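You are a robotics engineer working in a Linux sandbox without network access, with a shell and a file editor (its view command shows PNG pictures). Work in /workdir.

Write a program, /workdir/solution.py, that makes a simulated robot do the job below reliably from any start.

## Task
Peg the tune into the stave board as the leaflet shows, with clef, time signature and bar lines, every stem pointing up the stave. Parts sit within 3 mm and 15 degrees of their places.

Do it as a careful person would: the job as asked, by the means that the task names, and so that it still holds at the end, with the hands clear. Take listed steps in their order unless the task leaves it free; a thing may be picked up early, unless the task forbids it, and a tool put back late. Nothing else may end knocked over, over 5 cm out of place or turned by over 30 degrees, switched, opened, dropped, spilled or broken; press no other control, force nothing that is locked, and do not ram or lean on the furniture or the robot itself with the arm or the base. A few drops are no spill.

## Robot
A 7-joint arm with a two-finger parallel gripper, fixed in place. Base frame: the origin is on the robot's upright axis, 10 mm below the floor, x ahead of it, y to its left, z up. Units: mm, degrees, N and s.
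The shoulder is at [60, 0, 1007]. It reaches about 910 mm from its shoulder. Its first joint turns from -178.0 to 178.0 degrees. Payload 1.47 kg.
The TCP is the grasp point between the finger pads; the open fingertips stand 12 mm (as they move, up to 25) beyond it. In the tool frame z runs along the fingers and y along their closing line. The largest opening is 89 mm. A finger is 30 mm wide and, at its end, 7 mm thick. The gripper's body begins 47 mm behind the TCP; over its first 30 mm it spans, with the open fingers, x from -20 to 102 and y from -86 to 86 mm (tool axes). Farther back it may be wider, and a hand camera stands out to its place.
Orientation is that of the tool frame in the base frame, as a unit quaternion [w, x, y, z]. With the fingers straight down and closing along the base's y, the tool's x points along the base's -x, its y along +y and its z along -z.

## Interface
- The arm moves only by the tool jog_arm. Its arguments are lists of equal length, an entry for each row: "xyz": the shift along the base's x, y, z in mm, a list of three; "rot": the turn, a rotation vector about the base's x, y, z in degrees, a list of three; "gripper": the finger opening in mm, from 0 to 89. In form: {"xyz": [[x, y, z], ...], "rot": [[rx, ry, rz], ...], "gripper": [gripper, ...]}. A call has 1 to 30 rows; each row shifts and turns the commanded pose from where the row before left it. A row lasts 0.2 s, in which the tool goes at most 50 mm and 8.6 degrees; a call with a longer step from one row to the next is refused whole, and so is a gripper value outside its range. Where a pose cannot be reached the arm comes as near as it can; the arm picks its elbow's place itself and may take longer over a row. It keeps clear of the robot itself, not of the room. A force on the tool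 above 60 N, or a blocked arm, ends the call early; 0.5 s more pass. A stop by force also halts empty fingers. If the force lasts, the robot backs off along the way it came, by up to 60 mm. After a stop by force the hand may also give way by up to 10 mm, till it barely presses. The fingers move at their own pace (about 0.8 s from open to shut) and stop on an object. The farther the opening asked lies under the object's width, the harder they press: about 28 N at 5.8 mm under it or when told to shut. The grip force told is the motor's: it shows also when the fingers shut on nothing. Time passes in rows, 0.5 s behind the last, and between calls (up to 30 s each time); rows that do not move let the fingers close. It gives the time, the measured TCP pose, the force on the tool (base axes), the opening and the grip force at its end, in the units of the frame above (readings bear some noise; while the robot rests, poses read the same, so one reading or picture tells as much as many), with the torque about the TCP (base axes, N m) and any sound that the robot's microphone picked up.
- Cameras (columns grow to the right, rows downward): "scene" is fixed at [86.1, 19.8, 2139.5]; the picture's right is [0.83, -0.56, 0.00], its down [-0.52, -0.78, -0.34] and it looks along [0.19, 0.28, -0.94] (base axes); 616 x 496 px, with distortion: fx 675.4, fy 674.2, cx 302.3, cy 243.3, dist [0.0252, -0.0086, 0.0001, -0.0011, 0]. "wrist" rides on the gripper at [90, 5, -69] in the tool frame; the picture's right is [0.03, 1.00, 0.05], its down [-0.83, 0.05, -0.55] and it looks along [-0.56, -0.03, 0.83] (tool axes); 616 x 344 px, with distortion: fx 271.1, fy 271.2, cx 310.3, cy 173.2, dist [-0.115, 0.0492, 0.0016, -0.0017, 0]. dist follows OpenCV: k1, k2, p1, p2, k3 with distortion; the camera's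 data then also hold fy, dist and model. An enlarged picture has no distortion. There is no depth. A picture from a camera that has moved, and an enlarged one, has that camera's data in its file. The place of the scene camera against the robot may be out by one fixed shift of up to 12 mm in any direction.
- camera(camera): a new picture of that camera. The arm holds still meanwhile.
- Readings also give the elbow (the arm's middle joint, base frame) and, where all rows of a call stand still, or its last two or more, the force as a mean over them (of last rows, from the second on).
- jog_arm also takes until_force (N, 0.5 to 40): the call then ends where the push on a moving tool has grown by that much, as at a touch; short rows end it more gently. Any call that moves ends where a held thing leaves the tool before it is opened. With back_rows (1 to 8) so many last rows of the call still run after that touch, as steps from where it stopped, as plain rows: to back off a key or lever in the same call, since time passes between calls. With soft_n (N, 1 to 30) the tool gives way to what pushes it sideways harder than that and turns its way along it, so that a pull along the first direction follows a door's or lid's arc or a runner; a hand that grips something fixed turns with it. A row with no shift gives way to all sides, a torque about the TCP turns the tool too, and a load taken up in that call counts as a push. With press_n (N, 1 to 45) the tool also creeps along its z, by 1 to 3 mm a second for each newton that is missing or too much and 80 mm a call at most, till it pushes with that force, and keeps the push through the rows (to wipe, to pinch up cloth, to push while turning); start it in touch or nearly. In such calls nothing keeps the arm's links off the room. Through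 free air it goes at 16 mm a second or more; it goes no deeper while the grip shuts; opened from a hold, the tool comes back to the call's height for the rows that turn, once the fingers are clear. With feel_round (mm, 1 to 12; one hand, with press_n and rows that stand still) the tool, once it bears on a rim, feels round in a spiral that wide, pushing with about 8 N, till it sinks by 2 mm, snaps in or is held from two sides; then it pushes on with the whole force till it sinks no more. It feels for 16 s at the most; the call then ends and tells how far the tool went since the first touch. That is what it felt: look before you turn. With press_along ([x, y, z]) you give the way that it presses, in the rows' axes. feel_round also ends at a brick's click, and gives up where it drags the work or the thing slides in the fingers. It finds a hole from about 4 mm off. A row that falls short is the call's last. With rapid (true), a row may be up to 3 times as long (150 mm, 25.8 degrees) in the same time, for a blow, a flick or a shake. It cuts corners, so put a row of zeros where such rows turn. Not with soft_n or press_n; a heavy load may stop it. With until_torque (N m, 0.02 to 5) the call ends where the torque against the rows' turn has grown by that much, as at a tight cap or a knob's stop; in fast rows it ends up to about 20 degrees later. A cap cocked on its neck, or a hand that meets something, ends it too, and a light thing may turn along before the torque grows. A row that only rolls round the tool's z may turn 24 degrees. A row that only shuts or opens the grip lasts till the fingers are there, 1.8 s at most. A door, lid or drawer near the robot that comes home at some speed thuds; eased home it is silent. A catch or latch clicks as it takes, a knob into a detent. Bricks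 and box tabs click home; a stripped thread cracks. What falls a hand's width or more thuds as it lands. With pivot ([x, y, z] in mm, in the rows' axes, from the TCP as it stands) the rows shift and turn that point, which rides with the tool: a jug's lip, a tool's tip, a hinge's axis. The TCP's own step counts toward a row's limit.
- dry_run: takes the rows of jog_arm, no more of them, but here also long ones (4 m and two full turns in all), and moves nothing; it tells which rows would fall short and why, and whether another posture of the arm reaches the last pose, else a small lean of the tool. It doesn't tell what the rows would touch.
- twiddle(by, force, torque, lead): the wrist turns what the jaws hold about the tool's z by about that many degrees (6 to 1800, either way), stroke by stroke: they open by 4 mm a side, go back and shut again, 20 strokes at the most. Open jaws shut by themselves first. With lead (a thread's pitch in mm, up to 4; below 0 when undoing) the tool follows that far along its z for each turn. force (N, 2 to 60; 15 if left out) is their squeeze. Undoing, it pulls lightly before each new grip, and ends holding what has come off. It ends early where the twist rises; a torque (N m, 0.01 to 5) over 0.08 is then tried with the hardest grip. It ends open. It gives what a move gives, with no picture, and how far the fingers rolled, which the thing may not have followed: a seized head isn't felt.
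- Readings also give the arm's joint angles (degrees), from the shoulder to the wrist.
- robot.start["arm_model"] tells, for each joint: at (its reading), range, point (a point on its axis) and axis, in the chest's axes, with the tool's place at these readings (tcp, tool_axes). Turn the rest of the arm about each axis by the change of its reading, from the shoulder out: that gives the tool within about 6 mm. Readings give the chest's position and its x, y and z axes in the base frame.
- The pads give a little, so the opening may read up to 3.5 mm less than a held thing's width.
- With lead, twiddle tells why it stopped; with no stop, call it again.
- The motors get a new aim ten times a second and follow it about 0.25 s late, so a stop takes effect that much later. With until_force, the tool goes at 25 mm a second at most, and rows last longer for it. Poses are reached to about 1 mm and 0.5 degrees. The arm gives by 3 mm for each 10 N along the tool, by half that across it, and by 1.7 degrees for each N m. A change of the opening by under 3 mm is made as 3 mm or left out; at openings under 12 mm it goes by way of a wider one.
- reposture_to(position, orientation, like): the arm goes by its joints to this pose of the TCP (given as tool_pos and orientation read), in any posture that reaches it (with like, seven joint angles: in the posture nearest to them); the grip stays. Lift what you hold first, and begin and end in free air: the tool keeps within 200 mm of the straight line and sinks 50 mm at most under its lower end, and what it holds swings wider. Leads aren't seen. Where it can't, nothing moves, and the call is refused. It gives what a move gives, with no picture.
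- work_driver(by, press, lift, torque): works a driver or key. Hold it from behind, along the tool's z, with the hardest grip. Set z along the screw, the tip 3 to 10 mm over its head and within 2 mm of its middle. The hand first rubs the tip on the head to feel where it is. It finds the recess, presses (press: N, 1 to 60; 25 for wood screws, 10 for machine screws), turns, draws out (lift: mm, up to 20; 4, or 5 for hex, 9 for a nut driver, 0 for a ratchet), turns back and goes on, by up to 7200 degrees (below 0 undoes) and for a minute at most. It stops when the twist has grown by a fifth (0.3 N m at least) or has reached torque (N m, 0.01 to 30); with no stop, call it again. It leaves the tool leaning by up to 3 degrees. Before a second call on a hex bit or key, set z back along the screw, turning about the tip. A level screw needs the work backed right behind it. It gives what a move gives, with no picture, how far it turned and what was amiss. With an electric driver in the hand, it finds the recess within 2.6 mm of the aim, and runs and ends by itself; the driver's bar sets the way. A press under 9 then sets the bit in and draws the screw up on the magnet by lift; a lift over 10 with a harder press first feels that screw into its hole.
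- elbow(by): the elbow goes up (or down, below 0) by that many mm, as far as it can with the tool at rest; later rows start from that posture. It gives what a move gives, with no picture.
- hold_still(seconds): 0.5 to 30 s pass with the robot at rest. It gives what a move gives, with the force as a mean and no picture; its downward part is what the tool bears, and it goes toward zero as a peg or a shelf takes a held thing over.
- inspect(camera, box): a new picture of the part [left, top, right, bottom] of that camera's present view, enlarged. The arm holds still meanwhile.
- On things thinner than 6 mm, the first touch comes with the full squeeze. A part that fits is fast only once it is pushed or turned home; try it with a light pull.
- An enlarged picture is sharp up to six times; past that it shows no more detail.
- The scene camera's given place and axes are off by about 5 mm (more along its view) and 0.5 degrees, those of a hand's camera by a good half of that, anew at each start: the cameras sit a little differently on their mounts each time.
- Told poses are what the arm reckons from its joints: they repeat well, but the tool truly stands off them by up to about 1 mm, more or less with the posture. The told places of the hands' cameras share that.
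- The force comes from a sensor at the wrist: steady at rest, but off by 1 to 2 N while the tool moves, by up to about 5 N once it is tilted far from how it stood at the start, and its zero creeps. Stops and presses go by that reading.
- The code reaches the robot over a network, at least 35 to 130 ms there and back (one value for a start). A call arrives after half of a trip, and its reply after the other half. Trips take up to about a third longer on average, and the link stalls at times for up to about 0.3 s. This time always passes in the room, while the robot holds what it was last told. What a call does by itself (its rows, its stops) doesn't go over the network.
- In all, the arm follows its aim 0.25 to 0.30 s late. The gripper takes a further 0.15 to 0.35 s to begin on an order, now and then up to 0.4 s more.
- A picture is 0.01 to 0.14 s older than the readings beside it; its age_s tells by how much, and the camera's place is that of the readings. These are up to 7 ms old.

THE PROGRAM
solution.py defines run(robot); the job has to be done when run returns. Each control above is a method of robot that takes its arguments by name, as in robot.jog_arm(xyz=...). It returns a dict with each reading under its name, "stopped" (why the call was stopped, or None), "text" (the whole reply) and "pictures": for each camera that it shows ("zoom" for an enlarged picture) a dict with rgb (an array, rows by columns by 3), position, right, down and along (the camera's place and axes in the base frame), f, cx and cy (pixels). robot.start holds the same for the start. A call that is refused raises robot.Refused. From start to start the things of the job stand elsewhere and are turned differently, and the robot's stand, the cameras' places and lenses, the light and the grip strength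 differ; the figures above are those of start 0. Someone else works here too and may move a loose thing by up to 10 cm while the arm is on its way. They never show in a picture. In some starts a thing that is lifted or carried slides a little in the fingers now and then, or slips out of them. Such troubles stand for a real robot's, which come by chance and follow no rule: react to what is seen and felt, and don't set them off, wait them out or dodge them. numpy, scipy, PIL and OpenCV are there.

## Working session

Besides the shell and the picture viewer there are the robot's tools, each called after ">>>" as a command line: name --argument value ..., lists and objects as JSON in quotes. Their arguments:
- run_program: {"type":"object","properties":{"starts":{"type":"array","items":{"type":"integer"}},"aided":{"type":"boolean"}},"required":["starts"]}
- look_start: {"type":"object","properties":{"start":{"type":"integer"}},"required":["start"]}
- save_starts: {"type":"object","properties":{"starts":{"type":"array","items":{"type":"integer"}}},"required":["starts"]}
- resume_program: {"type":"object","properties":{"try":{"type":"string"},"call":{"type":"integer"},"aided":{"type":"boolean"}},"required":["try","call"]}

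Start 0 reads:
time_s: 0.0
tool_pos: [-45.3, 358.9, 1081.2]
orientation: [0.0, 0.0, 1.0, 0.0]
contact_force: [0.0, 0.0, 0.0]
wrist_torque: [0.0, 0.0, 0.0]
finger_gap: 88.8
finger_force: 0.1
joint angles: [106.1, -20.2, 0.2, 118.4, 0.0, 81.8, -73.7]
elbow: [74.0, -50.0, 1300.1]
chest position: [-0.1, 0.0, 1007.0]
chest axes: [[1.0, 0.0005, 0.0], [-0.0005, 1.0, 0.0], [0.0, 0.0, 1.0]]
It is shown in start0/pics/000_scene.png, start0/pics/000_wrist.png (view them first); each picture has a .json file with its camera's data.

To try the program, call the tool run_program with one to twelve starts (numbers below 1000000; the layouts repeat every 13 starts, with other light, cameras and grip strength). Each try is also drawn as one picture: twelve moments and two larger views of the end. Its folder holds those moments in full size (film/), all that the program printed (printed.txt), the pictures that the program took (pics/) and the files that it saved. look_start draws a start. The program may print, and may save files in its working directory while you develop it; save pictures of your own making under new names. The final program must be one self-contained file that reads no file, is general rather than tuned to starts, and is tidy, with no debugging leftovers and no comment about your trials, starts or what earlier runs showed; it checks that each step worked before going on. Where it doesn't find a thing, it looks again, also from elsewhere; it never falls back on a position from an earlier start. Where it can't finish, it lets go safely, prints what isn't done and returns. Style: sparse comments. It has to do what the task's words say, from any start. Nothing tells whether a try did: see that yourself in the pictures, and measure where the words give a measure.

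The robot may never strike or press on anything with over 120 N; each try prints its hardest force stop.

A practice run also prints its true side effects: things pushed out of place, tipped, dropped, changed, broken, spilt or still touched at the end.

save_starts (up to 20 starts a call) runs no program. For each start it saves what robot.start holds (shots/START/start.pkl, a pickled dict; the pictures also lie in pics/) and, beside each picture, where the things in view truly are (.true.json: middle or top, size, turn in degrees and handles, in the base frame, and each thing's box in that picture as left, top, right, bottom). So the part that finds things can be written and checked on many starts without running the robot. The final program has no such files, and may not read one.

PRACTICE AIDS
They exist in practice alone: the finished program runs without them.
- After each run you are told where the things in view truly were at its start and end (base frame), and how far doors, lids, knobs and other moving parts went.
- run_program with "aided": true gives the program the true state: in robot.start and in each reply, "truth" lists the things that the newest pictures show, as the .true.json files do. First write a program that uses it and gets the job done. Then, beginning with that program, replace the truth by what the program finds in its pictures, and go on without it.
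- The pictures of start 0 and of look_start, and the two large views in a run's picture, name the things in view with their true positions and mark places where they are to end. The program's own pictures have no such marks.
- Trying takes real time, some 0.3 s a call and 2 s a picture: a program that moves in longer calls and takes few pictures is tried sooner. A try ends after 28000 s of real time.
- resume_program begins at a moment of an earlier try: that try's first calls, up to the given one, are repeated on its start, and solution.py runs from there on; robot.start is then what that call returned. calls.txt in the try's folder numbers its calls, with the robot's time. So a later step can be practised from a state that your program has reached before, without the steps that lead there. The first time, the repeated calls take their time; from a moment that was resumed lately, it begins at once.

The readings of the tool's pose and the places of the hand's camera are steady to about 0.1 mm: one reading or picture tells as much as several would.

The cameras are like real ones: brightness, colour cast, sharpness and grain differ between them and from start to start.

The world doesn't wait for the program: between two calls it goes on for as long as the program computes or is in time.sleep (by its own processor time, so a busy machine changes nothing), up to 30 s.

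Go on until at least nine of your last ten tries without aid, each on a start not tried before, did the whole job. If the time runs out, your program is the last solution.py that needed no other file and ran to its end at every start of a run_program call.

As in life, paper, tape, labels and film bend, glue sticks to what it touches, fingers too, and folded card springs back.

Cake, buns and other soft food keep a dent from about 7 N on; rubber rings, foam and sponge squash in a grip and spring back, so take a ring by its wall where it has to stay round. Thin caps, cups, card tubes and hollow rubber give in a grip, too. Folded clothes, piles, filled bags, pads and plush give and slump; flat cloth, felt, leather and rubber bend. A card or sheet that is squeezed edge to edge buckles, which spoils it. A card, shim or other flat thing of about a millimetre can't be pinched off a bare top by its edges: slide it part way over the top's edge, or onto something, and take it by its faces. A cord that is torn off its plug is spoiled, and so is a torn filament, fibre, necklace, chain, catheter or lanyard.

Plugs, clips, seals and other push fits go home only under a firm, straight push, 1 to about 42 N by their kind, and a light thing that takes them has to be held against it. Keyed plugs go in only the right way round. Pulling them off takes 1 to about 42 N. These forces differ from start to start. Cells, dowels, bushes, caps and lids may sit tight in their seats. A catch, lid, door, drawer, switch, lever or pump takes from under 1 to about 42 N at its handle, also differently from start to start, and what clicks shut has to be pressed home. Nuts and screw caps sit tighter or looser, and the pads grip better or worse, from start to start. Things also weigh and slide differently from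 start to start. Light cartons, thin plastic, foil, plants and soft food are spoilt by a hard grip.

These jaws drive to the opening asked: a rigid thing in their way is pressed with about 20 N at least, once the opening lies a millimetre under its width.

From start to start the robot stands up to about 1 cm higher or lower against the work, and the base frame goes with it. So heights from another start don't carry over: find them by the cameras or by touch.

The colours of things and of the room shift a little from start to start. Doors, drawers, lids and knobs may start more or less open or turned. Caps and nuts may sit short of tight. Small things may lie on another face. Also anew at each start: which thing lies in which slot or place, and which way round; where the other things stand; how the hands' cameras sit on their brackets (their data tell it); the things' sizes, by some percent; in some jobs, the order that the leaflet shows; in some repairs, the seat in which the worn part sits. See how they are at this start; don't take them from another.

```bash
cd /workdir && ls -laR . | head -50 && cat start0/pics/*.json
```

```text
.:
total 16
drwxr-xr-x  4 agent agent 4096 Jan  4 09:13 .
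drwxr-xr-x 22 root  root  4096 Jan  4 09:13 ..
drwxr-xr-x  2 agent agent 4096 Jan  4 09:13 pics
drwxr-xr-x  3 agent agent 4096 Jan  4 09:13 start0

./pics:
total 8
drwxr-xr-x 2 agent agent 4096 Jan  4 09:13 .
drwxr-xr-x 4 agent agent 4096 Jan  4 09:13 ..

./start0:
total 12
drwxr-xr-x 3 agent agent 4096 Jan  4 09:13 .
drwxr-xr-x 4 agent agent 4096 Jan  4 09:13 ..
drwxr-xr-x 2 agent agent 4096 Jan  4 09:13 pics

./start0/pics:
total 732
drwxr-xr-x 2 agent agent   4096 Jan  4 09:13 .
drwxr-xr-x 3 agent agent   4096 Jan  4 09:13 ..
-rw-r--r-- 1 agent agent    272 Jan  1  1970 000_scene.json
-rw-r--r-- 1 agent agent 447653 Jan  1  1970 000_scene.png
-rw-r--r-- 1 agent agent    277 Jan  1  1970 000_wrist.json
-rw-r--r-- 1 agent agent 279010 Jan  1  1970 000_wrist.png
{"position": [86.1, 19.8, 2139.5], "right": [0.8309, -0.5565, 0.0], "down": [-0.524, -0.7824, -0.3365], "along": [0.1873, 0.2796, -0.9417], "f": 675.4, "cx": 302.3, "cy": 243.3, "fy": 674.2, "dist": [0.0252, -0.0086, 0.0001, -0.0011, 0], "model": "radial", "age_s": 0.053}{"position": [-134.5, 362.6, 1150.6], "right": [-0.0253, 0.9985, -0.0488], "down": [0.8304, 0.0481, 0.5552], "along": [0.5567, -0.0264, -0.8303], "f": 271.1, "cx": 310.3, "cy": 173.2, "fy": 271.2, "dist": [-0.115, 0.0492, 0.0016, -0.0017, 0], "model": "radial", "age_s": 0.051}
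```

View /workdir/start0/pics/000_scene.png

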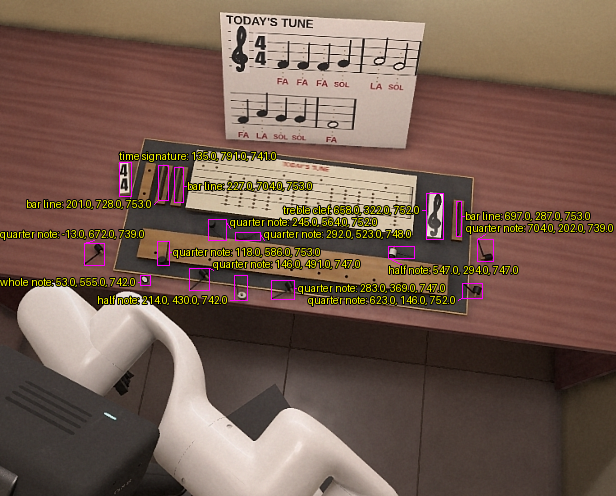

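View /workdir/start0/pics/000_wrist.png

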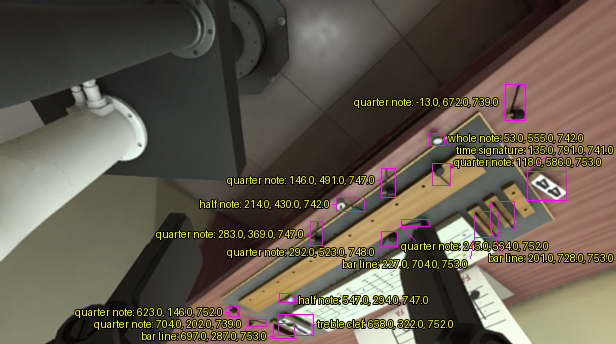

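>>> save_starts --starts '[0,1,2,3,4,5,6,7,8,9,10,11,12,13,14,15,16,17,18,19]'

```text
shots/0: start.pkl, pics/000_scene.true.json, pics/000_wrist.true.json
shots/1: start.pkl, pics/000_scene.true.json, pics/000_wrist.true.json
shots/2: start.pkl, pics/000_scene.true.json, pics/000_wrist.true.json
shots/3: start.pkl, pics/000_scene.true.json, pics/000_wrist.true.json
start 4: the simulator could not run this start; take another
start 5: the simulator could not run this start; take another
shots/6: start.pkl, pics/000_scene.true.json, pics/000_wrist.true.json
shots/7: start.pkl, pics/000_scene.true.json, pics/000_wrist.true.json
shots/8: start.pkl, pics/000_scene.true.json, pics/000_wrist.true.json
shots/9: start.pkl, pics/000_scene.true.json, pics/000_wrist.true.json
shots/10: start.pkl, pics/000_scene.true.json, pics/000_wrist.true.json
start 11: the simulator could not run this start; take another
shots/12: start.pkl, pics/000_scene.true.json, pics/000_wrist.true.json
shots/13: start.pkl, pics/000_scene.true.json, pics/000_wrist.true.json
shots/14: start.pkl, pics/000_scene.true.json, pics/000_wrist.true.json
shots/15: start.pkl, pics/000_scene.true.json, pics/000_wrist.true.json
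shots/16: start.pkl, pics/000_scene.true.json, pics/000_wrist.true.json
shots/17: start.pkl, pics/000_scene.true.json, pics/000_wrist.true.json
start 18: the simulator could not run this start; take another
shots/19: start.pkl, pics/000_scene.true.json, pics/000_wrist.true.json
```

>>> look_start --start 1

```text
time_s: 0.0
tool_pos: [264.7, 385.1, 981.2]
orientation: [0.0, 0.0, 1.0, 0.0]
contact_force: [0.0, 0.0, 0.0]
wrist_torque: [0.0, 0.0, 0.0]
finger_gap: 88.9
finger_force: 0.0
joint angles: [61.6, -6.8, 0.4, 122.1, 0.0, 64.7, -118.0]
elbow: [68.0, 14.8, 1304.0]
chest position: [0.1, 0.1, 1007.0]
chest axes: [[1.0, -0.0002, 0.0], [0.0002, 1.0, 0.0], [0.0, 0.0, 1.0]]
pictures: runs/002_start1/pics/000_scene.png, runs/002_start1/pics/000_wrist.png
```

```bash
cd /workdir && ls -R shots/0 runs && cat shots/0/pics/000_scene.true.json && python3 -c "
import pickle
d=pickle.load(open('shots/0/start.pkl','rb'))
for k,v in d.items():
    if k=='pictures':
        for c,p in v.items():
            print(c,{a:(b if a!='rgb' else b.shape) for a,b in p.items()})
    else: print(k,v)
"; nproc; free -g; python3 -c "import cv2, scipy, numpy; print(cv2.__version__, scipy.__version__, numpy.__version__)"; pip list 2>/dev/null
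```

```text
runs:
002_start1

runs/002_start1:
pics

runs/002_start1/pics:
000_scene.json
000_scene.png
000_wrist.json
000_wrist.png

shots/0:
pics
start.pkl

shots/0/pics:
000_scene.json
000_scene.png
000_scene.true.json
000_wrist.json
000_wrist.png
000_wrist.true.json
{"time_s": 0.0, "things": [{"name": "quarter note", "centre": [118.0, 586.0, 753.0], "size": [18.0, 54.0, 25.0], "yaw": -37.0, "tilt": 1, "foot_top_z": [740.0, 766.0], "box": [157, 241, 169, 265]}, {"name": "quarter note", "centre": [-13.0, 672.0, 739.0], "size": [18.0, 54.0, 25.0], "yaw": 10.0, "tilt": 90, "foot_top_z": [730.0, 748.0], "box": [84, 243, 104, 265]}, {"name": "quarter note", "centre": [283.0, 369.0, 747.0], "size": [18.0, 54.0, 25.0], "yaw": -5.0, "tilt": 90, "foot_top_z": [738.0, 756.0], "box": [271, 280, 294, 299]}, {"name": "quarter note", "centre": [146.0, 491.0, 747.0], "size": [18.0, 54.0, 25.0], "yaw": 11.0, "tilt": 90, "foot_top_z": [738.0, 756.0], "box": [189, 268, 209, 290]}, {"name": "half note", "centre": [547.0, 294.0, 747.0], "size": [18.0, 54.0, 25.0], "yaw": 134.0, "tilt": 90, "foot_top_z": [738.0, 756.0], "box": [388, 246, 414, 258]}, {"name": "half note", "centre": [214.0, 430.0, 742.0], "size": [18.0, 54.0, 25.0], "yaw": 158.0, "tilt": 180, "foot_top_z": [730.0, 755.0], "box": [234, 275, 247, 300]}, {"name": "quarter note", "centre": [245.0, 564.0, 752.0], "size": [18.0, 54.0, 25.0], "yaw": -165.0, "tilt": 3, "foot_top_z": [738.0, 766.0], "box": [208, 219, 226, 240]}, {"name": "quarter note", "centre": [292.0, 523.0, 748.0], "size": [18.0, 54.0, 25.0], "yaw": -101.0, "tilt": 17, "foot_top_z": [729.0, 766.0], "box": [235, 232, 260, 240]}, {"name": "quarter note", "centre": [704.0, 202.0, 739.0], "size": [18.0, 54.0, 25.0], "yaw": -108.0, "tilt": 90, "foot_top_z": [730.0,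 748.0], "box": [477, 239, 493, 261]}, {"name": "quarter note", "centre": [623.0, 146.0, 752.0], "size": [18.0, 54.0, 25.0], "yaw": 123.0, "tilt": 90, "foot_top_z": [726.0, 778.0], "box": [462, 283, 482, 298]}, {"name": "whole note", "centre": [53.0, 555.0, 742.0], "size": [18.0, 15.0, 25.0], "yaw": -101.0, "tilt": 0, "foot_top_z": [730.0, 755.0], "box": [140, 275, 150, 285]}, {"name": "treble clef", "centre": [658.0, 322.0, 752.0], "size": [31.0, 106.0, 23.0], "yaw": -42.0, "tilt": 0, "foot_top_z": [740.0, 764.0], "box": [426, 193, 443, 239]}, {"name": "time signature", "centre": [135.0, 791.0, 741.0], "size": [21.0, 77.0, 23.0], "yaw": -28.0, "tilt": 0, "foot_top_z": [730.0, 753.0], "box": [119, 162, 131, 196]}, {"name": "bar line", "centre": [201.0, 728.0, 753.0], "size": [5.0, 79.0, 25.0], "yaw": 138.0, "tilt": 0, "foot_top_z": [740.0, 766.0], "box": [158, 165, 168, 200]}, {"name": "bar line", "centre": [227.0, 704.0, 753.0], "size": [5.0, 79.0, 25.0], "yaw": 139.0, "tilt": 0, "foot_top_z": [740.0, 766.0], "box": [174, 167, 183, 202]}, {"name": "bar line", "centre": [697.0, 287.0, 753.0], "size": [5.0, 79.0, 25.0], "yaw": 138.0, "tilt": 0, "foot_top_z": [740.0, 766.0], "box": [456, 201, 461, 236]}]}stopped None
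text time_s: 0.0
tool_pos: [-45.3, 358.9, 1081.2]
orientation: [0.0, 0.0, 1.0, 0.0]
contact_force: [0.0, 0.0, 0.0]
wrist_torque: [0.0, 0.0, 0.0]
finger_gap: 88.8
finger_force: 0.1
joint angles: [106.1, -20.2, 0.2, 118.4, 0.0, 81.8, -73.7]
elbow: [74.0, -50.0, 1300.1]
chest position: [-0.1, 0.0, 1007.0]
chest axes: [[1.0, 0.0005, 0.0], [-0.0005, 1.0, 0.0], [0.0, 0.0, 1.0]]
time_s 0.0
tool_pos [-45.3, 358.9, 1081.2]
orientation [0.0, 0.0, 1.0, 0.0]
contact_force [0.0, 0.0, 0.0]
wrist_torque [0.0, 0.0, 0.0]
finger_gap 88.8
finger_force 0.1
joint angles [106.1, -20.2, 0.2, 118.4, 0.0, 81.8, -73.7]
elbow [74.0, -50.0, 1300.1]
chest position [-0.1, 0.0, 1007.0]
chest axes [[1.0, 0.0005, 0.0], [-0.0005, 1.0, 0.0], [0.0, 0.0, 1.0]]
scene {'position': array([  86.1,   19.8, 2139.5]), 'right': array([ 0.8309, -0.5565,  0.    ]), 'down': array([-0.524 , -0.7824, -0.3365]), 'along': array([ 0.1873,  0.2796, -0.9417]), 'f': 675.4, 'cx': 302.3, 'cy': 243.3, 'fy': 674.2, 'dist': array([ 0.0252, -0.0086,  0.0001, -0.0011,  0.    ]), 'model': 'radial', 'age_s': 0.053, 'rgb': (496, 616, 3)}
wrist {'position': array([-134.5,  362.6, 1150.6]), 'right': array([-0.0253,  0.9985, -0.0488]), 'down': array([0.8304, 0.0481, 0.5552]), 'along': array([ 0.5567, -0.0264, -0.8303]), 'f': 271.1, 'cx': 310.3, 'cy': 173.2, 'fy': 271.2, 'dist': array([-0.115 ,  0.0492,  0.0016, -0.0017,  0.    ]), 'model': 'radial', 'age_s': 0.051, 'rgb': (344, 616, 3)}
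arm_model {'at': [106.09, -20.23, 0.24, 118.42, 0.04, 81.82, -73.71], 'range': [[-175.0, 175.0], [-116.0, 118.0], [-175.0, 175.0], [-3.0, 181.0], [-175.0, 175.0], [-95.0, 178.0], [-175.0, 175.0]], 'point': [[60.0, 0.0, 0.0], [60.0, 0.0, 0.0], [88.1, -97.4, 274.9], [74.2, -50.1, 293.1], [-24.1, 285.9, 321.0], [-24.1, 285.9, 321.0], [-45.4, 358.8, 224.0]], 'axis': [[0.0, 0.0, 1.0], [-0.9609, -0.2771, 0.0], [0.0958, -0.3323, 0.9383], [-0.9598, -0.2808, -0.0014], [-0.2777, 0.9501, -0.1424], [-0.9598, -0.2807, -0.0008], [0.0008, 0.0001, -1.0]], 'slides': [False, False, False, False, False, False, False], 'tcp': [-45.2, 358.8, 74.2], 'tool_axes': [[-1.0, -0.0001, -0.0008], [-0.0001, 1.0, 0.0001], [0.0008, 0.0001, -1.0]]}
2
               total        used        free      shared  buff/cache   available
Mem:               3           0           3           0           0           3
Swap:              0           0           0
4.12.0 1.16.1 2.3.5
```

View /workdir/runs/002_start1/pics/000_scene.png

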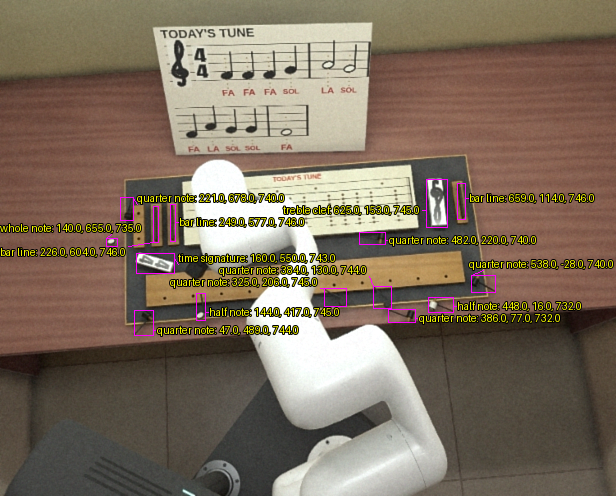

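View /workdir/runs/002_start1/pics/000_wrist.png

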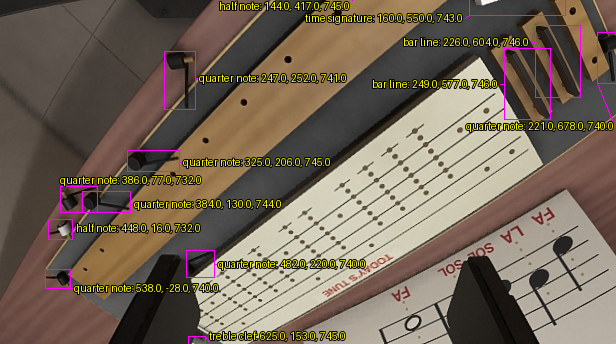

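```bash
cd /workdir && python3 -c "
import json,glob,pickle,os
for s in sorted(map(int,os.listdir('shots'))):
    if not os.path.exists(f'shots/{s}/start.pkl'): continue
    d=pickle.load(open(f'shots/{s}/start.pkl','rb'))
    print('==',s,d['tool_pos'],d['pictures']['scene']['position'],d['pictures']['scene']['right'])
    t=json.load(open(f'shots/{s}/pics/000_scene.true.json'))
    if s<10:
      for th in t['things']:
        print('  ',th['name'],th['centre'],th['size'],th['yaw'],th['tilt'],th['foot_top_z'],[k for k in th if k not in ('name','centre','size','yaw','tilt','foot_top_z','box')])
"
python3 -c "
import cv2,numpy as np,os
ss=[s for s in sorted(map(int,os.listdir('shots'))) if os.path.exists(f'shots/{s}/start.pkl')]
ims=[cv2.imread(f'shots/{s}/pics/000_scene.png')[:400] for s in ss]
for i,s in zip(ims,ss): cv2.putText(i,str(s),(5,30),0,1,(0,255,255),2)
os.makedirs('tmp',exist_ok=True)
cv2.imwrite('tmp/m1.png',np.vstack([np.hstack(ims[i:i+3]) for i in (0,3,6)]))
cv2.imwrite('tmp/m2.png',np.vstack([np.hstack(ims[i:i+3]) for i in (9,12)]))
"
```

```text
== 0 [-45.3, 358.9, 1081.2] [  86.1   19.8 2139.5] [ 0.8309 -0.5565  0.    ]
   quarter note [118.0, 586.0, 753.0] [18.0, 54.0, 25.0] -37.0 1 [740.0, 766.0] []
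   quarter note [-13.0, 672.0, 739.0] [18.0, 54.0, 25.0] 10.0 90 [730.0, 748.0] []
   quarter note [283.0, 369.0, 747.0] [18.0, 54.0, 25.0] -5.0 90 [738.0, 756.0] []
   quarter note [146.0, 491.0, 747.0] [18.0, 54.0, 25.0] 11.0 90 [738.0, 756.0] []
   half note [547.0, 294.0, 747.0] [18.0, 54.0, 25.0] 134.0 90 [738.0, 756.0] []
   half note [214.0, 430.0, 742.0] [18.0, 54.0, 25.0] 158.0 180 [730.0, 755.0] []
   quarter note [245.0, 564.0, 752.0] [18.0, 54.0, 25.0] -165.0 3 [738.0, 766.0] []
   quarter note [292.0, 523.0, 748.0] [18.0, 54.0, 25.0] -101.0 17 [729.0, 766.0] []
   quarter note [704.0, 202.0, 739.0] [18.0, 54.0, 25.0] -108.0 90 [730.0, 748.0] []
   quarter note [623.0, 146.0, 752.0] [18.0, 54.0, 25.0] 123.0 90 [726.0, 778.0] []
   whole note [53.0, 555.0, 742.0] [18.0, 15.0, 25.0] -101.0 0 [730.0, 755.0] []
   treble clef [658.0, 322.0, 752.0] [31.0, 106.0, 23.0] -42.0 0 [740.0, 764.0] []
   time signature [135.0, 791.0, 741.0] [21.0, 77.0, 23.0] -28.0 0 [730.0, 753.0] []
   bar line [201.0, 728.0, 753.0] [5.0, 79.0, 25.0] 138.0 0 [740.0, 766.0] []
   bar line [227.0, 704.0, 753.0] [5.0, 79.0, 25.0] 139.0 0 [740.0, 766.0] []
   bar line [697.0, 287.0, 753.0] [5.0, 79.0, 25.0] 138.0 0 [740.0, 766.0] []
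== 1 [264.7, 385.1, 981.2] [  75.    90.2 2114. ] [ 0.6062 -0.7953  0.    ]
   quarter note [221.0, 678.0, 740.0] [18.0, 53.0, 25.0] -149.0 90 [731.0, 749.0] []
   quarter note [247.0, 252.0, 741.0] [18.0, 53.0, 25.0] 3.0 90 [719.0, 762.0] []
   quarter note [47.0, 489.0, 744.0] [18.0, 53.0, 25.0] -178.0 90 [729.0, 758.0] []
   quarter note [482.0, 220.0, 740.0] [18.0, 53.0, 25.0] -59.0 90 [731.0, 749.0] []
   half note [448.0, 16.0, 732.0] [18.0, 53.0, 25.0] 31.0 97 [721.0, 744.0] []
   half note [144.0, 417.0, 745.0] [18.0, 53.0, 25.0] -42.0 4 [731.0, 759.0] []
   quarter note [325.0, 206.0, 745.0] [18.0, 53.0, 25.0] 10.0 3 [731.0, 759.0] []
   quarter note [384.0, 130.0, 744.0] [18.0, 53.0, 25.0] -7.0 3 [731.0, 758.0] []
   quarter note [386.0, 77.0, 732.0] [18.0, 53.0, 25.0] -71.0 90 [723.0, 740.0] []
   quarter note [538.0, -28.0, 740.0] [18.0, 53.0, 25.0] 99.0 90 [731.0, 749.0] []
   whole note [140.0, 655.0, 735.0] [18.0, 15.0, 25.0] 122.0 0 [723.0, 747.0] []
   treble clef [625.0, 153.0, 745.0] [30.0, 104.0, 23.0] 130.0 0 [733.0, 756.0] []
   time signature [160.0, 550.0, 743.0] [21.0, 76.0, 23.0] -160.0 0 [731.0, 754.0] []
   bar line [226.0, 604.0, 746.0] [5.0, 78.0, 25.0] 131.0 0 [733.0, 758.0] []
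   bar line [249.0, 577.0, 746.0] [5.0, 78.0, 25.0] 131.0 0 [733.0, 758.0] []
   bar line [659.0, 114.0, 746.0] [5.0, 78.0, 25.0] 131.0 0 [733.0, 758.0] []
== 2 [299.2, 323.8, 1021.8] [  12.3  165.3 2141.5] [ 0.1915 -0.9815  0.    ]
   quarter note [236.0, 603.0, 738.0] [18.0, 55.0, 26.0] -41.0 90 [729.0, 747.0] []
   quarter note [403.0, 181.0, 738.0] [18.0, 55.0, 26.0] -62.0 90 [729.0, 747.0] []
   quarter note [121.0, 507.0, 742.0] [18.0, 55.0, 26.0] -157.0 90 [727.0, 757.0] []
   quarter note [456.0, 39.0, 729.0] [18.0, 55.0, 26.0] -28.0 90 [720.0, 738.0] []
   half note [826.0, 92.0, 730.0] [18.0, 55.0, 26.0] 135.0 98 [718.0, 742.0] []
   half note [184.0, 426.0, 738.0] [18.0, 55.0, 26.0] -3.0 90 [729.0, 747.0] []
   quarter note [344.0, 416.0, 743.0] [18.0, 55.0, 26.0] 153.0 3 [729.0, 757.0] []
   quarter note [765.0, 4.0, 729.0] [18.0, 55.0, 26.0] 174.0 90 [720.0, 738.0] []
   quarter note [533.0, 159.0, 743.0] [18.0, 55.0, 26.0] 109.0 4 [729.0, 758.0] []
   quarter note [589.0, -25.0, 743.0] [18.0, 55.0, 26.0] 4.0 4 [728.0, 758.0] []
   whole note [122.0, 546.0, 742.0] [18.0, 15.0, 26.0] -121.0 0 [729.0, 755.0] []
   treble clef [702.0, 117.0, 743.0] [32.0, 108.0, 24.0] 128.0 0 [731.0, 755.0] []
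   time signature [380.0, 670.0, 741.0] [22.0, 79.0, 24.0] -77.0 0 [729.0, 753.0] []
   bar line [316.0, 609.0, 744.0] [5.0, 81.0, 26.0] 128.0 0 [731.0, 757.0] []
   bar line [339.0, 580.0, 744.0] [5.0, 81.0, 26.0] 128.0 0 [731.0, 757.0] []
   bar line [736.0, 74.0, 744.0] [5.0, 81.0, 26.0] -14.0 0 [731.0, 757.0] []
== 3 [381.7, 113.3, 1074.2] [ -24.1  188.1 2118. ] [-0.32   -0.9474  0.    ]
   quarter note [322.0, 389.0, 742.0] [17.0, 52.0, 24.0] 23.0 18 [722.0, 763.0] []
   quarter note [468.0, 461.0, 736.0] [17.0, 52.0, 24.0] -35.0 90 [728.0, 745.0] []
   quarter note [312.0, 47.0, 736.0] [17.0, 52.0, 24.0] 111.0 90 [728.0, 745.0] []
   quarter note [316.0, 173.0, 737.0] [17.0, 52.0, 24.0] -8.0 97 [726.0, 748.0] []
   half note [606.0, -293.0, 745.0] [17.0, 52.0, 24.0] 131.0 90 [736.0, 753.0] []
   half note [365.0, 417.0, 745.0] [17.0, 52.0, 24.0] -126.0 90 [724.0, 766.0] []
   quarter note [324.0, -24.0, 744.0] [17.0, 52.0, 24.0] -32.0 90 [735.0, 753.0] []
   quarter note [304.0, -142.0, 736.0] [17.0, 52.0, 24.0] 65.0 90 [728.0, 745.0] []
   quarter note [473.0, -154.0, 745.0] [17.0, 52.0, 24.0] -99.0 90 [736.0, 753.0] []
   quarter note [551.0, -362.0, 736.0] [17.0, 52.0, 24.0] -12.0 90 [728.0, 745.0] []
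   whole note [457.0, 372.0, 748.0] [17.0, 14.0, 24.0] 154.0 0 [736.0, 760.0] []
   treble clef [439.0, -333.0, 743.0] [30.0, 103.0, 22.0] 171.0 16 [721.0, 765.0] []
   time signature [614.0, 403.0, 746.0] [21.0, 75.0, 22.0] 86.0 90 [736.0, 757.0] []
   bar line [532.0, 334.0, 750.0] [5.0, 77.0, 24.0] 91.0 0 [738.0, 762.0] []
   bar line [533.0, 300.0, 750.0] [5.0, 77.0, 24.0] 91.0 0 [738.0, 762.0] []
   bar line [555.0, -317.0, 750.0] [5.0, 77.0, 24.0] -42.0 0 [738.0, 762.0] []
== 6 [399.6, 63.2, 1054.9] [ 218.   -60.9 1812.1] [ 0.7532 -0.6578  0.    ]
   quarter note [480.0, 379.0, 730.0] [18.0, 55.0, 26.0] -25.0 90 [720.0, 739.0] []
   quarter note [299.0, 41.0, 721.0] [18.0, 55.0, 26.0] 86.0 90 [712.0, 730.0] []
   quarter note [342.0, 229.0, 730.0] [18.0, 55.0, 26.0] -106.0 90 [720.0, 739.0] []
   quarter note [312.0, -34.0, 724.0] [18.0, 55.0, 26.0] -82.0 1 [711.0, 738.0] []
   half note [401.0, -230.0, 735.0] [18.0, 55.0, 26.0] 108.0 4 [720.0, 749.0] []
   half note [460.0, 442.0, 721.0] [18.0, 55.0, 26.0] -70.0 90 [712.0, 730.0] []
   quarter note [269.0, -299.0, 734.0] [18.0, 55.0, 26.0] 151.0 90 [719.0, 749.0] []
   quarter note [282.0, -122.0, 714.0] [18.0, 55.0, 26.0] 59.0 90 [697.0, 731.0] []
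   quarter note [434.0, -135.0, 723.0] [18.0, 55.0, 26.0] -88.0 90 [706.0, 740.0] []
   quarter note [357.0, -338.0, 735.0] [18.0, 55.0, 26.0] -11.0 4 [720.0, 750.0] []
   whole note [457.0, 209.0, 733.0] [18.0, 15.0, 26.0] -45.0 0 [720.0, 746.0] []
   treble clef [497.0, -306.0, 734.0] [32.0, 109.0, 24.0] 84.0 0 [722.0, 746.0] []
   time signature [361.0, 403.0, 723.0] [22.0, 79.0, 24.0] -53.0 0 [712.0, 735.0] []
   bar line [561.0, 318.0, 735.0] [5.0, 81.0, 26.0] 84.0 0 [722.0, 748.0] []
   bar line [557.0, 282.0, 735.0] [5.0, 81.0, 26.0] -96.0 0 [722.0, 748.0] []
   bar line [486.0, -374.0, 735.0] [5.0, 81.0, 26.0] -123.0 7 [720.0, 750.0] []
== 7 [103.5, 429.0, 1045.8] [ 335.    40.8 1734.6] [ 0.993  -0.1185  0.    ]
   quarter note [218.0, 797.0, 720.0] [17.0, 52.0, 24.0] 5.0 90 [708.0, 732.0] []
   quarter note [283.0, 573.0, 731.0] [17.0, 52.0, 24.0] -64.0 90 [722.0, 739.0] []
   quarter note [109.0, 539.0, 722.0] [17.0, 52.0, 24.0] -64.0 90 [714.0, 731.0] []
   quarter note [297.0, 535.0, 731.0] [17.0, 52.0, 24.0] -13.0 90 [722.0, 739.0] []
   half note [631.0, 116.0, 722.0] [17.0, 52.0, 24.0] -140.0 90 [714.0, 731.0] []
   half note [281.0, 352.0, 731.0] [17.0, 52.0, 24.0] -7.0 90 [722.0, 740.0] []
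   quarter note [534.0, 37.0, 722.0] [17.0, 52.0, 24.0] 108.0 90 [714.0, 731.0] []
   quarter note [208.0, 420.0, 727.0] [17.0, 52.0, 24.0] 25.0 89 [713.0, 741.0] []
   quarter note [435.0, 211.0, 731.0] [17.0, 52.0, 24.0] 160.0 90 [722.0, 739.0] []
   quarter note [476.0, 120.0, 723.0] [17.0, 52.0, 24.0] 25.0 97 [712.0, 734.0] []
   whole note [159.0, 760.0, 726.0] [17.0, 14.0, 24.0] 150.0 0 [714.0, 738.0] []
   treble clef [639.0, 272.0, 735.0] [30.0, 103.0, 22.0] 132.0 0 [724.0, 746.0] []
   time signature [105.0, 712.0, 729.0] [21.0, 75.0, 22.0] 132.0 86 [713.0, 745.0] []
   bar line [244.0, 714.0, 736.0] [5.0, 77.0, 24.0] 132.0 0 [724.0, 748.0] []
   bar line [267.0, 688.0, 736.0] [5.0, 77.0, 24.0] 132.0 0 [724.0, 748.0] []
   bar line [673.0, 233.0, 736.0] [5.0, 77.0, 24.0] -18.0 0 [724.0, 748.0] []
== 8 [345.1, 116.4, 1015.5] [  11.7  193.5 2129.8] [ 0.5447 -0.8386  0.    ]
   quarter note [80.0, 546.0, 739.0] [18.0, 53.0, 25.0] -147.0 90 [730.0, 748.0] []
   quarter note [297.0, 417.0, 733.0] [18.0, 53.0, 25.0] -26.0 90 [716.0, 749.0] []
   quarter note [283.0, 333.0, 744.0] [18.0, 53.0, 25.0] -42.0 0 [732.0, 757.0] []
   quarter note [329.0, 193.0, 731.0] [18.0, 53.0, 25.0] 56.0 98 [720.0, 743.0] []
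   half note [637.0, 64.0, 731.0] [18.0, 53.0, 25.0] 153.0 98 [720.0, 743.0] []
   half note [243.0, 677.0, 739.0] [18.0, 53.0, 25.0] 157.0 90 [730.0, 748.0] []
   quarter note [145.0, 315.0, 730.0] [18.0, 53.0, 25.0] 109.0 90 [721.0, 739.0] []
   quarter note [485.0, 224.0, 733.0] [18.0, 53.0, 25.0] -52.0 90 [716.0, 749.0] []
   quarter note [394.0, 149.0, 734.0] [18.0, 53.0, 25.0] 19.0 7 [721.0, 747.0] []
   quarter note [545.0, 154.0, 744.0] [18.0, 53.0, 25.0] 103.0 4 [729.0, 758.0] []
   whole note [116.0, 375.0, 734.0] [18.0, 15.0, 25.0] 69.0 0 [722.0, 746.0] []
   treble clef [642.0, 205.0, 743.0] [30.0, 104.0, 23.0] 138.0 0 [732.0, 755.0] []
   time signature [145.0, 702.0, 733.0] [21.0, 76.0, 23.0] -79.0 0 [722.0, 744.0] []
   bar line [190.0, 605.0, 744.0] [5.0, 78.0, 25.0] 138.0 0 [732.0, 757.0] []
   bar line [217.0, 582.0, 744.0] [5.0, 78.0, 25.0] 138.0 0 [732.0, 757.0] []
   bar line [681.0, 170.0, 744.0] [5.0, 78.0, 25.0] 138.0 0 [732.0, 757.0] []
== 9 [138.6, 501.5, 978.8] [ 366.1   25.  1749.2] [0.9924 0.1228 0.    ]
   quarter note [-18.0, 517.0, 736.0] [17.0, 52.0, 24.0] 39.0 20 [715.0, 756.0] []
   quarter note [-18.0, 615.0, 730.0] [17.0, 52.0, 24.0] 3.0 90 [722.0, 739.0] []
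   quarter note [233.0, 242.0, 730.0] [17.0, 52.0, 24.0] 156.0 90 [722.0, 739.0] []
   quarter note [75.0, 396.0, 733.0] [17.0, 52.0, 24.0] 36.0 1 [721.0, 746.0] []
   half note [439.0, 234.0, 742.0] [17.0, 52.0, 24.0] 142.0 90 [728.0, 757.0] []
   half note [122.0, 510.0, 739.0] [17.0, 52.0, 24.0] -38.0 90 [730.0, 747.0] []
   quarter note [145.0, 328.0, 731.0] [17.0, 52.0, 24.0] 60.0 98 [720.0, 742.0] []
   quarter note [428.0, 57.0, 724.0] [17.0, 52.0, 24.0] 121.0 90 [708.0, 740.0] []
   quarter note [571.0, 74.0, 733.0] [17.0, 52.0, 24.0] -13.0 1 [721.0, 746.0] []
   quarter note [327.0, 131.0, 730.0] [17.0, 52.0, 24.0] 145.0 90 [722.0, 739.0] []
   whole note [11.0, 546.0, 742.0] [17.0, 14.0, 24.0] 44.0 0 [730.0, 754.0] []
   treble clef [586.0, 213.0, 743.0] [30.0, 102.0, 22.0] 138.0 0 [732.0, 754.0] []
   time signature [75.0, 684.0, 733.0] [20.0, 74.0, 22.0] 77.0 0 [722.0, 744.0] []
   bar line [149.0, 606.0, 744.0] [5.0, 76.0, 24.0] 138.0 0 [732.0, 756.0] []
   bar line [174.0, 583.0, 744.0] [5.0, 76.0, 24.0] 138.0 0 [732.0, 756.0] []
   bar line [627.0, 156.0, 742.0] [5.0, 76.0, 24.0] 140.0 0 [730.0, 754.0] []
== 10 [354.8, 358.5, 1039.1] [ 380.1 -122.9 2076.1] [0.9752 0.2214 0.    ]
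== 12 [386.0, 347.7, 1035.1] [ 196.3  222.4 1866.7] [ 0.6101 -0.7923  0.    ]
== 13 [33.9, 402.4, 1062.4] [-168.7  411.  2132.4] [-0.0522 -0.9986  0.    ]
== 14 [101.8, 419.4, 1052.1] [ 334.5   49.2 1772.3] [ 0.9926 -0.1211  0.    ]
== 15 [405.9, 222.3, 1027.3] [ 282.5   76.8 1844.7] [ 0.8612 -0.5083  0.    ]
== 16 [460.2, -49.6, 1027.8] [ 253.4   -4.4 1825.3] [ 0.0845 -0.9964  0.    ]
== 17 [459.7, 54.8, 1069.2] [  18.8  318.2 1768.2] [ 0.0659 -0.9978  0.    ]
== 19 [441.2, 139.1, 1024.7] [ -62.8  616.6 1505.4] [-0.744  -0.6682  0.    ]
```

View /workdir/tmp/m1.png

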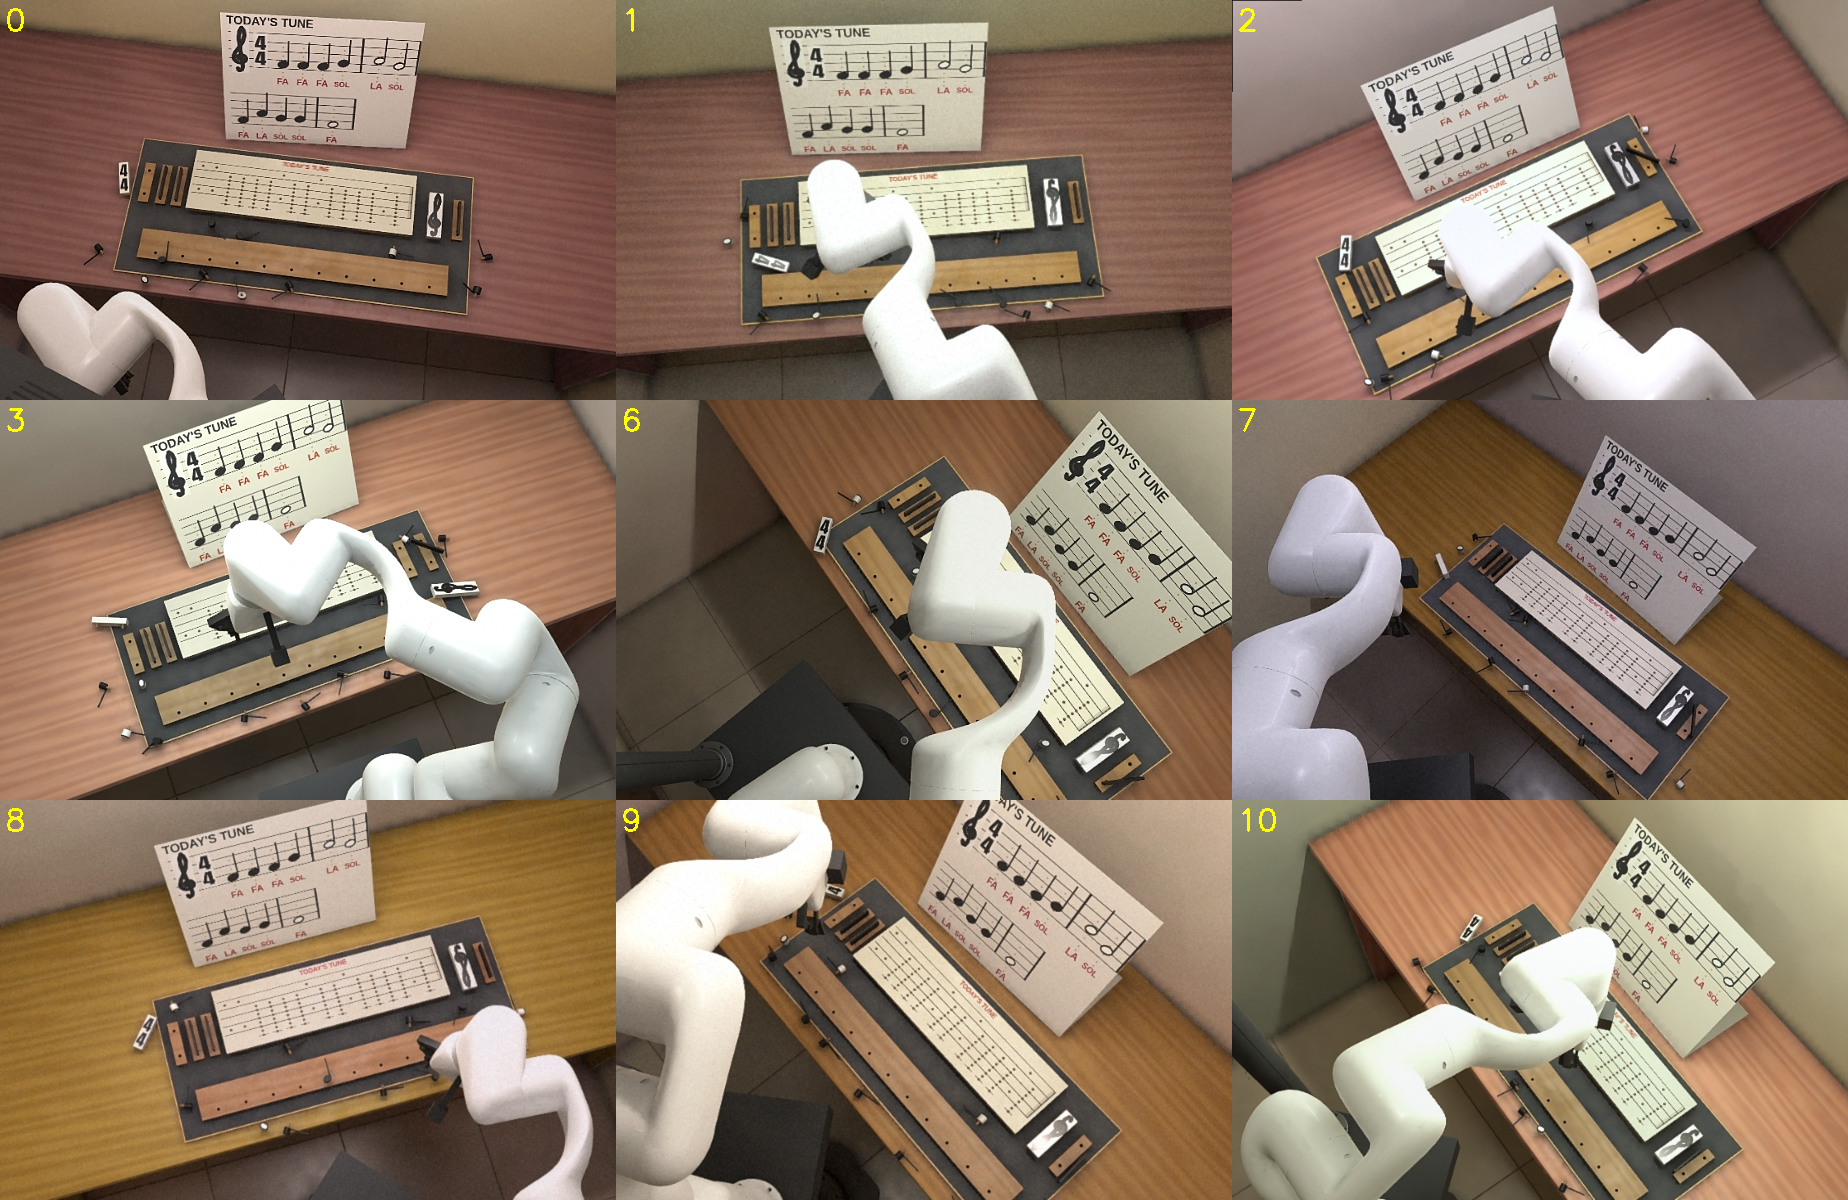

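View /workdir/tmp/m2.png

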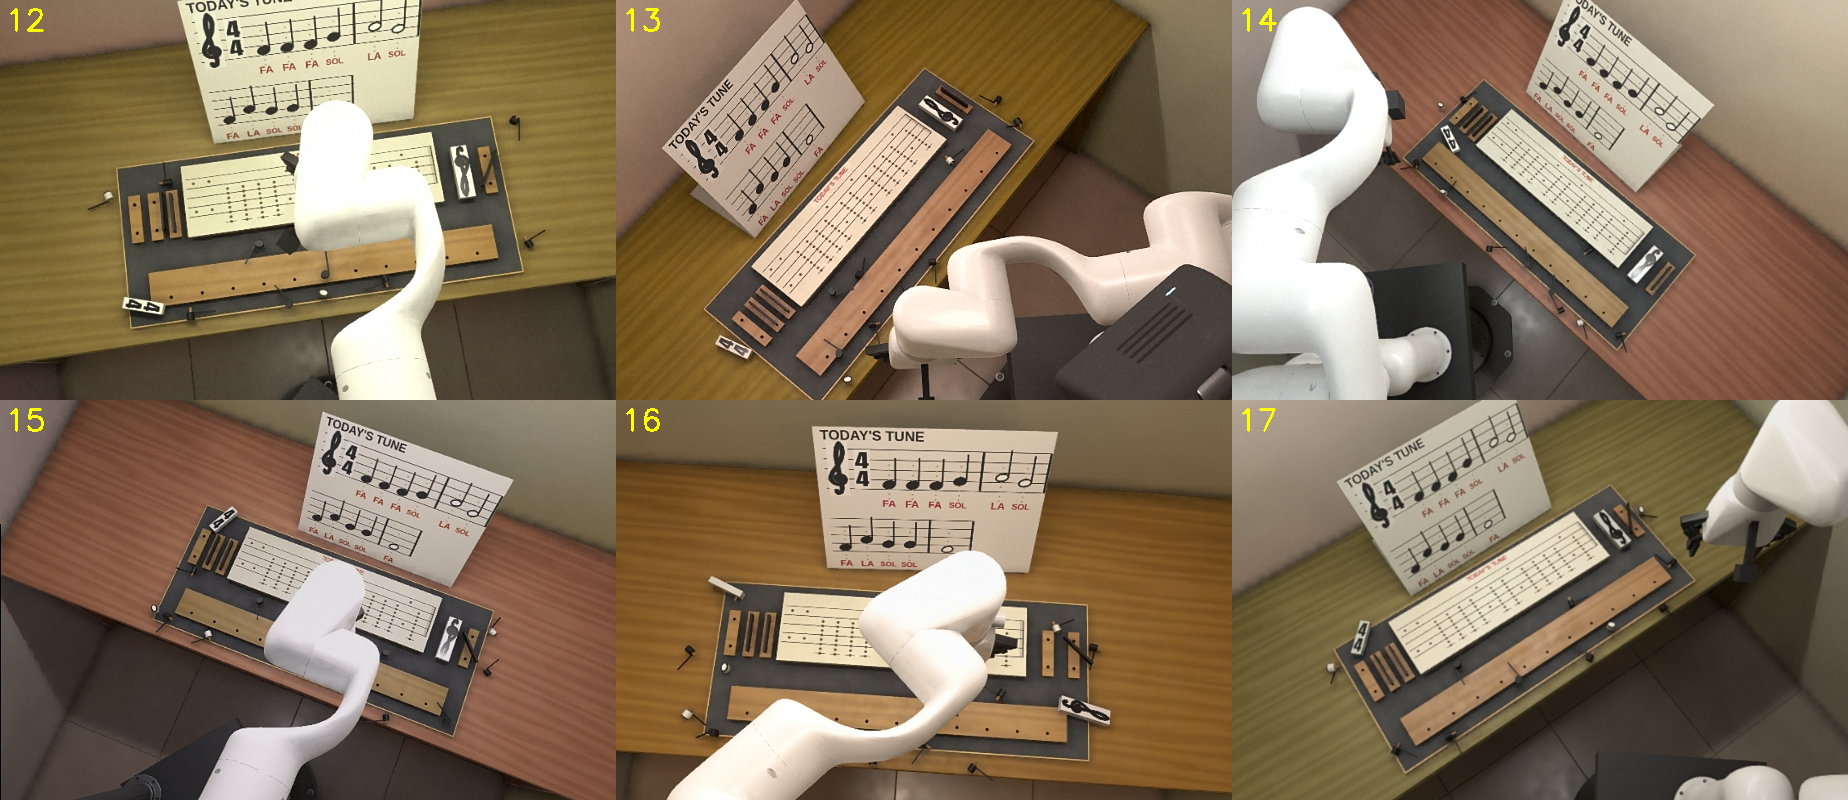

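```bash
cd /workdir && cat > solution.py <<'EOF'
import numpy as np, cv2, pickle
from scipy.spatial.transform import Rotation as Rot

def pose(r):
    w,x,y,z=r['orientation']
    return np.array(r['tool_pos'],float), Rot.from_quat([x,y,z,w]).as_matrix()

def Rz(a): return Rot.from_euler('z',a,degrees=True).as_matrix()
def Ry(a): return Rot.from_euler('y',a,degrees=True).as_matrix()
DOWN=np.diag([-1.,1,-1])
def proj(c,P):
    d=np.array(P,float)-c['position']
    x,y,z=d@c['right'],d@c['down'],d@c['along']
    x/=z;y/=z
    k=c.get('dist',np.zeros(5)); r=x*x+y*y; s=1+k[0]*r+k[1]*r*r
    return np.array([c['f']*x*s+c['cx'],c.get('fy',c['f'])*y*s+c['cy']])

def run(robot):
    r=robot.start
    print(r.get('truth'))
    P,R=pose(r)
    st={'P':P,'R':R}
    def go(P,R,g=89):
        d=P-st['P']; rv=Rot.from_matrix(R@st['R'].T).as_rotvec(degrees=True)
        n=int(max(np.linalg.norm(d)/40,np.linalg.norm(rv)/7.5))+1
        r=robot.jog_arm(xyz=[list(d/n)]*n,rot=[list(rv/n)]*n,gripper=[g]*n)
        st['P']=P;st['R']=R
        print(r['text'][:900], list(r['pictures']))
        return r
    things=r['truth']
    if isinstance(things,dict): things=things['things']
    z=robot.inspect(camera='scene',box=[170,130,430,260])
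    print(z['text'][:1000],{k:(v if k!='rgb' else v.shape) for k,v in z['pictures']['zoom'].items()})
    z=robot.inspect(camera='scene',box=[210,5,430,155])
    for t in things:
        c=np.array(t['centre'])
        R=Rz(48)@DOWN@Ry(10)
        cam=c-R@np.array([-0.56,-0.03,0.83])*230
        P=cam-R@np.array([90,5,-69.])
        r=go(P,R)
        w=robot.camera(camera='wrist')['pictures']['wrist']
        u,v=proj(w,c)
        h=50 if 'note' in t['name'] else 80
        z=robot.inspect(camera='wrist',box=[int(u-h),int(v-h),int(u+h),int(v+h)])
        print({k:(v if k!='rgb' else v.shape) for k,v in z['pictures']['zoom'].items()})
EOF
```

```text
(no output)
```

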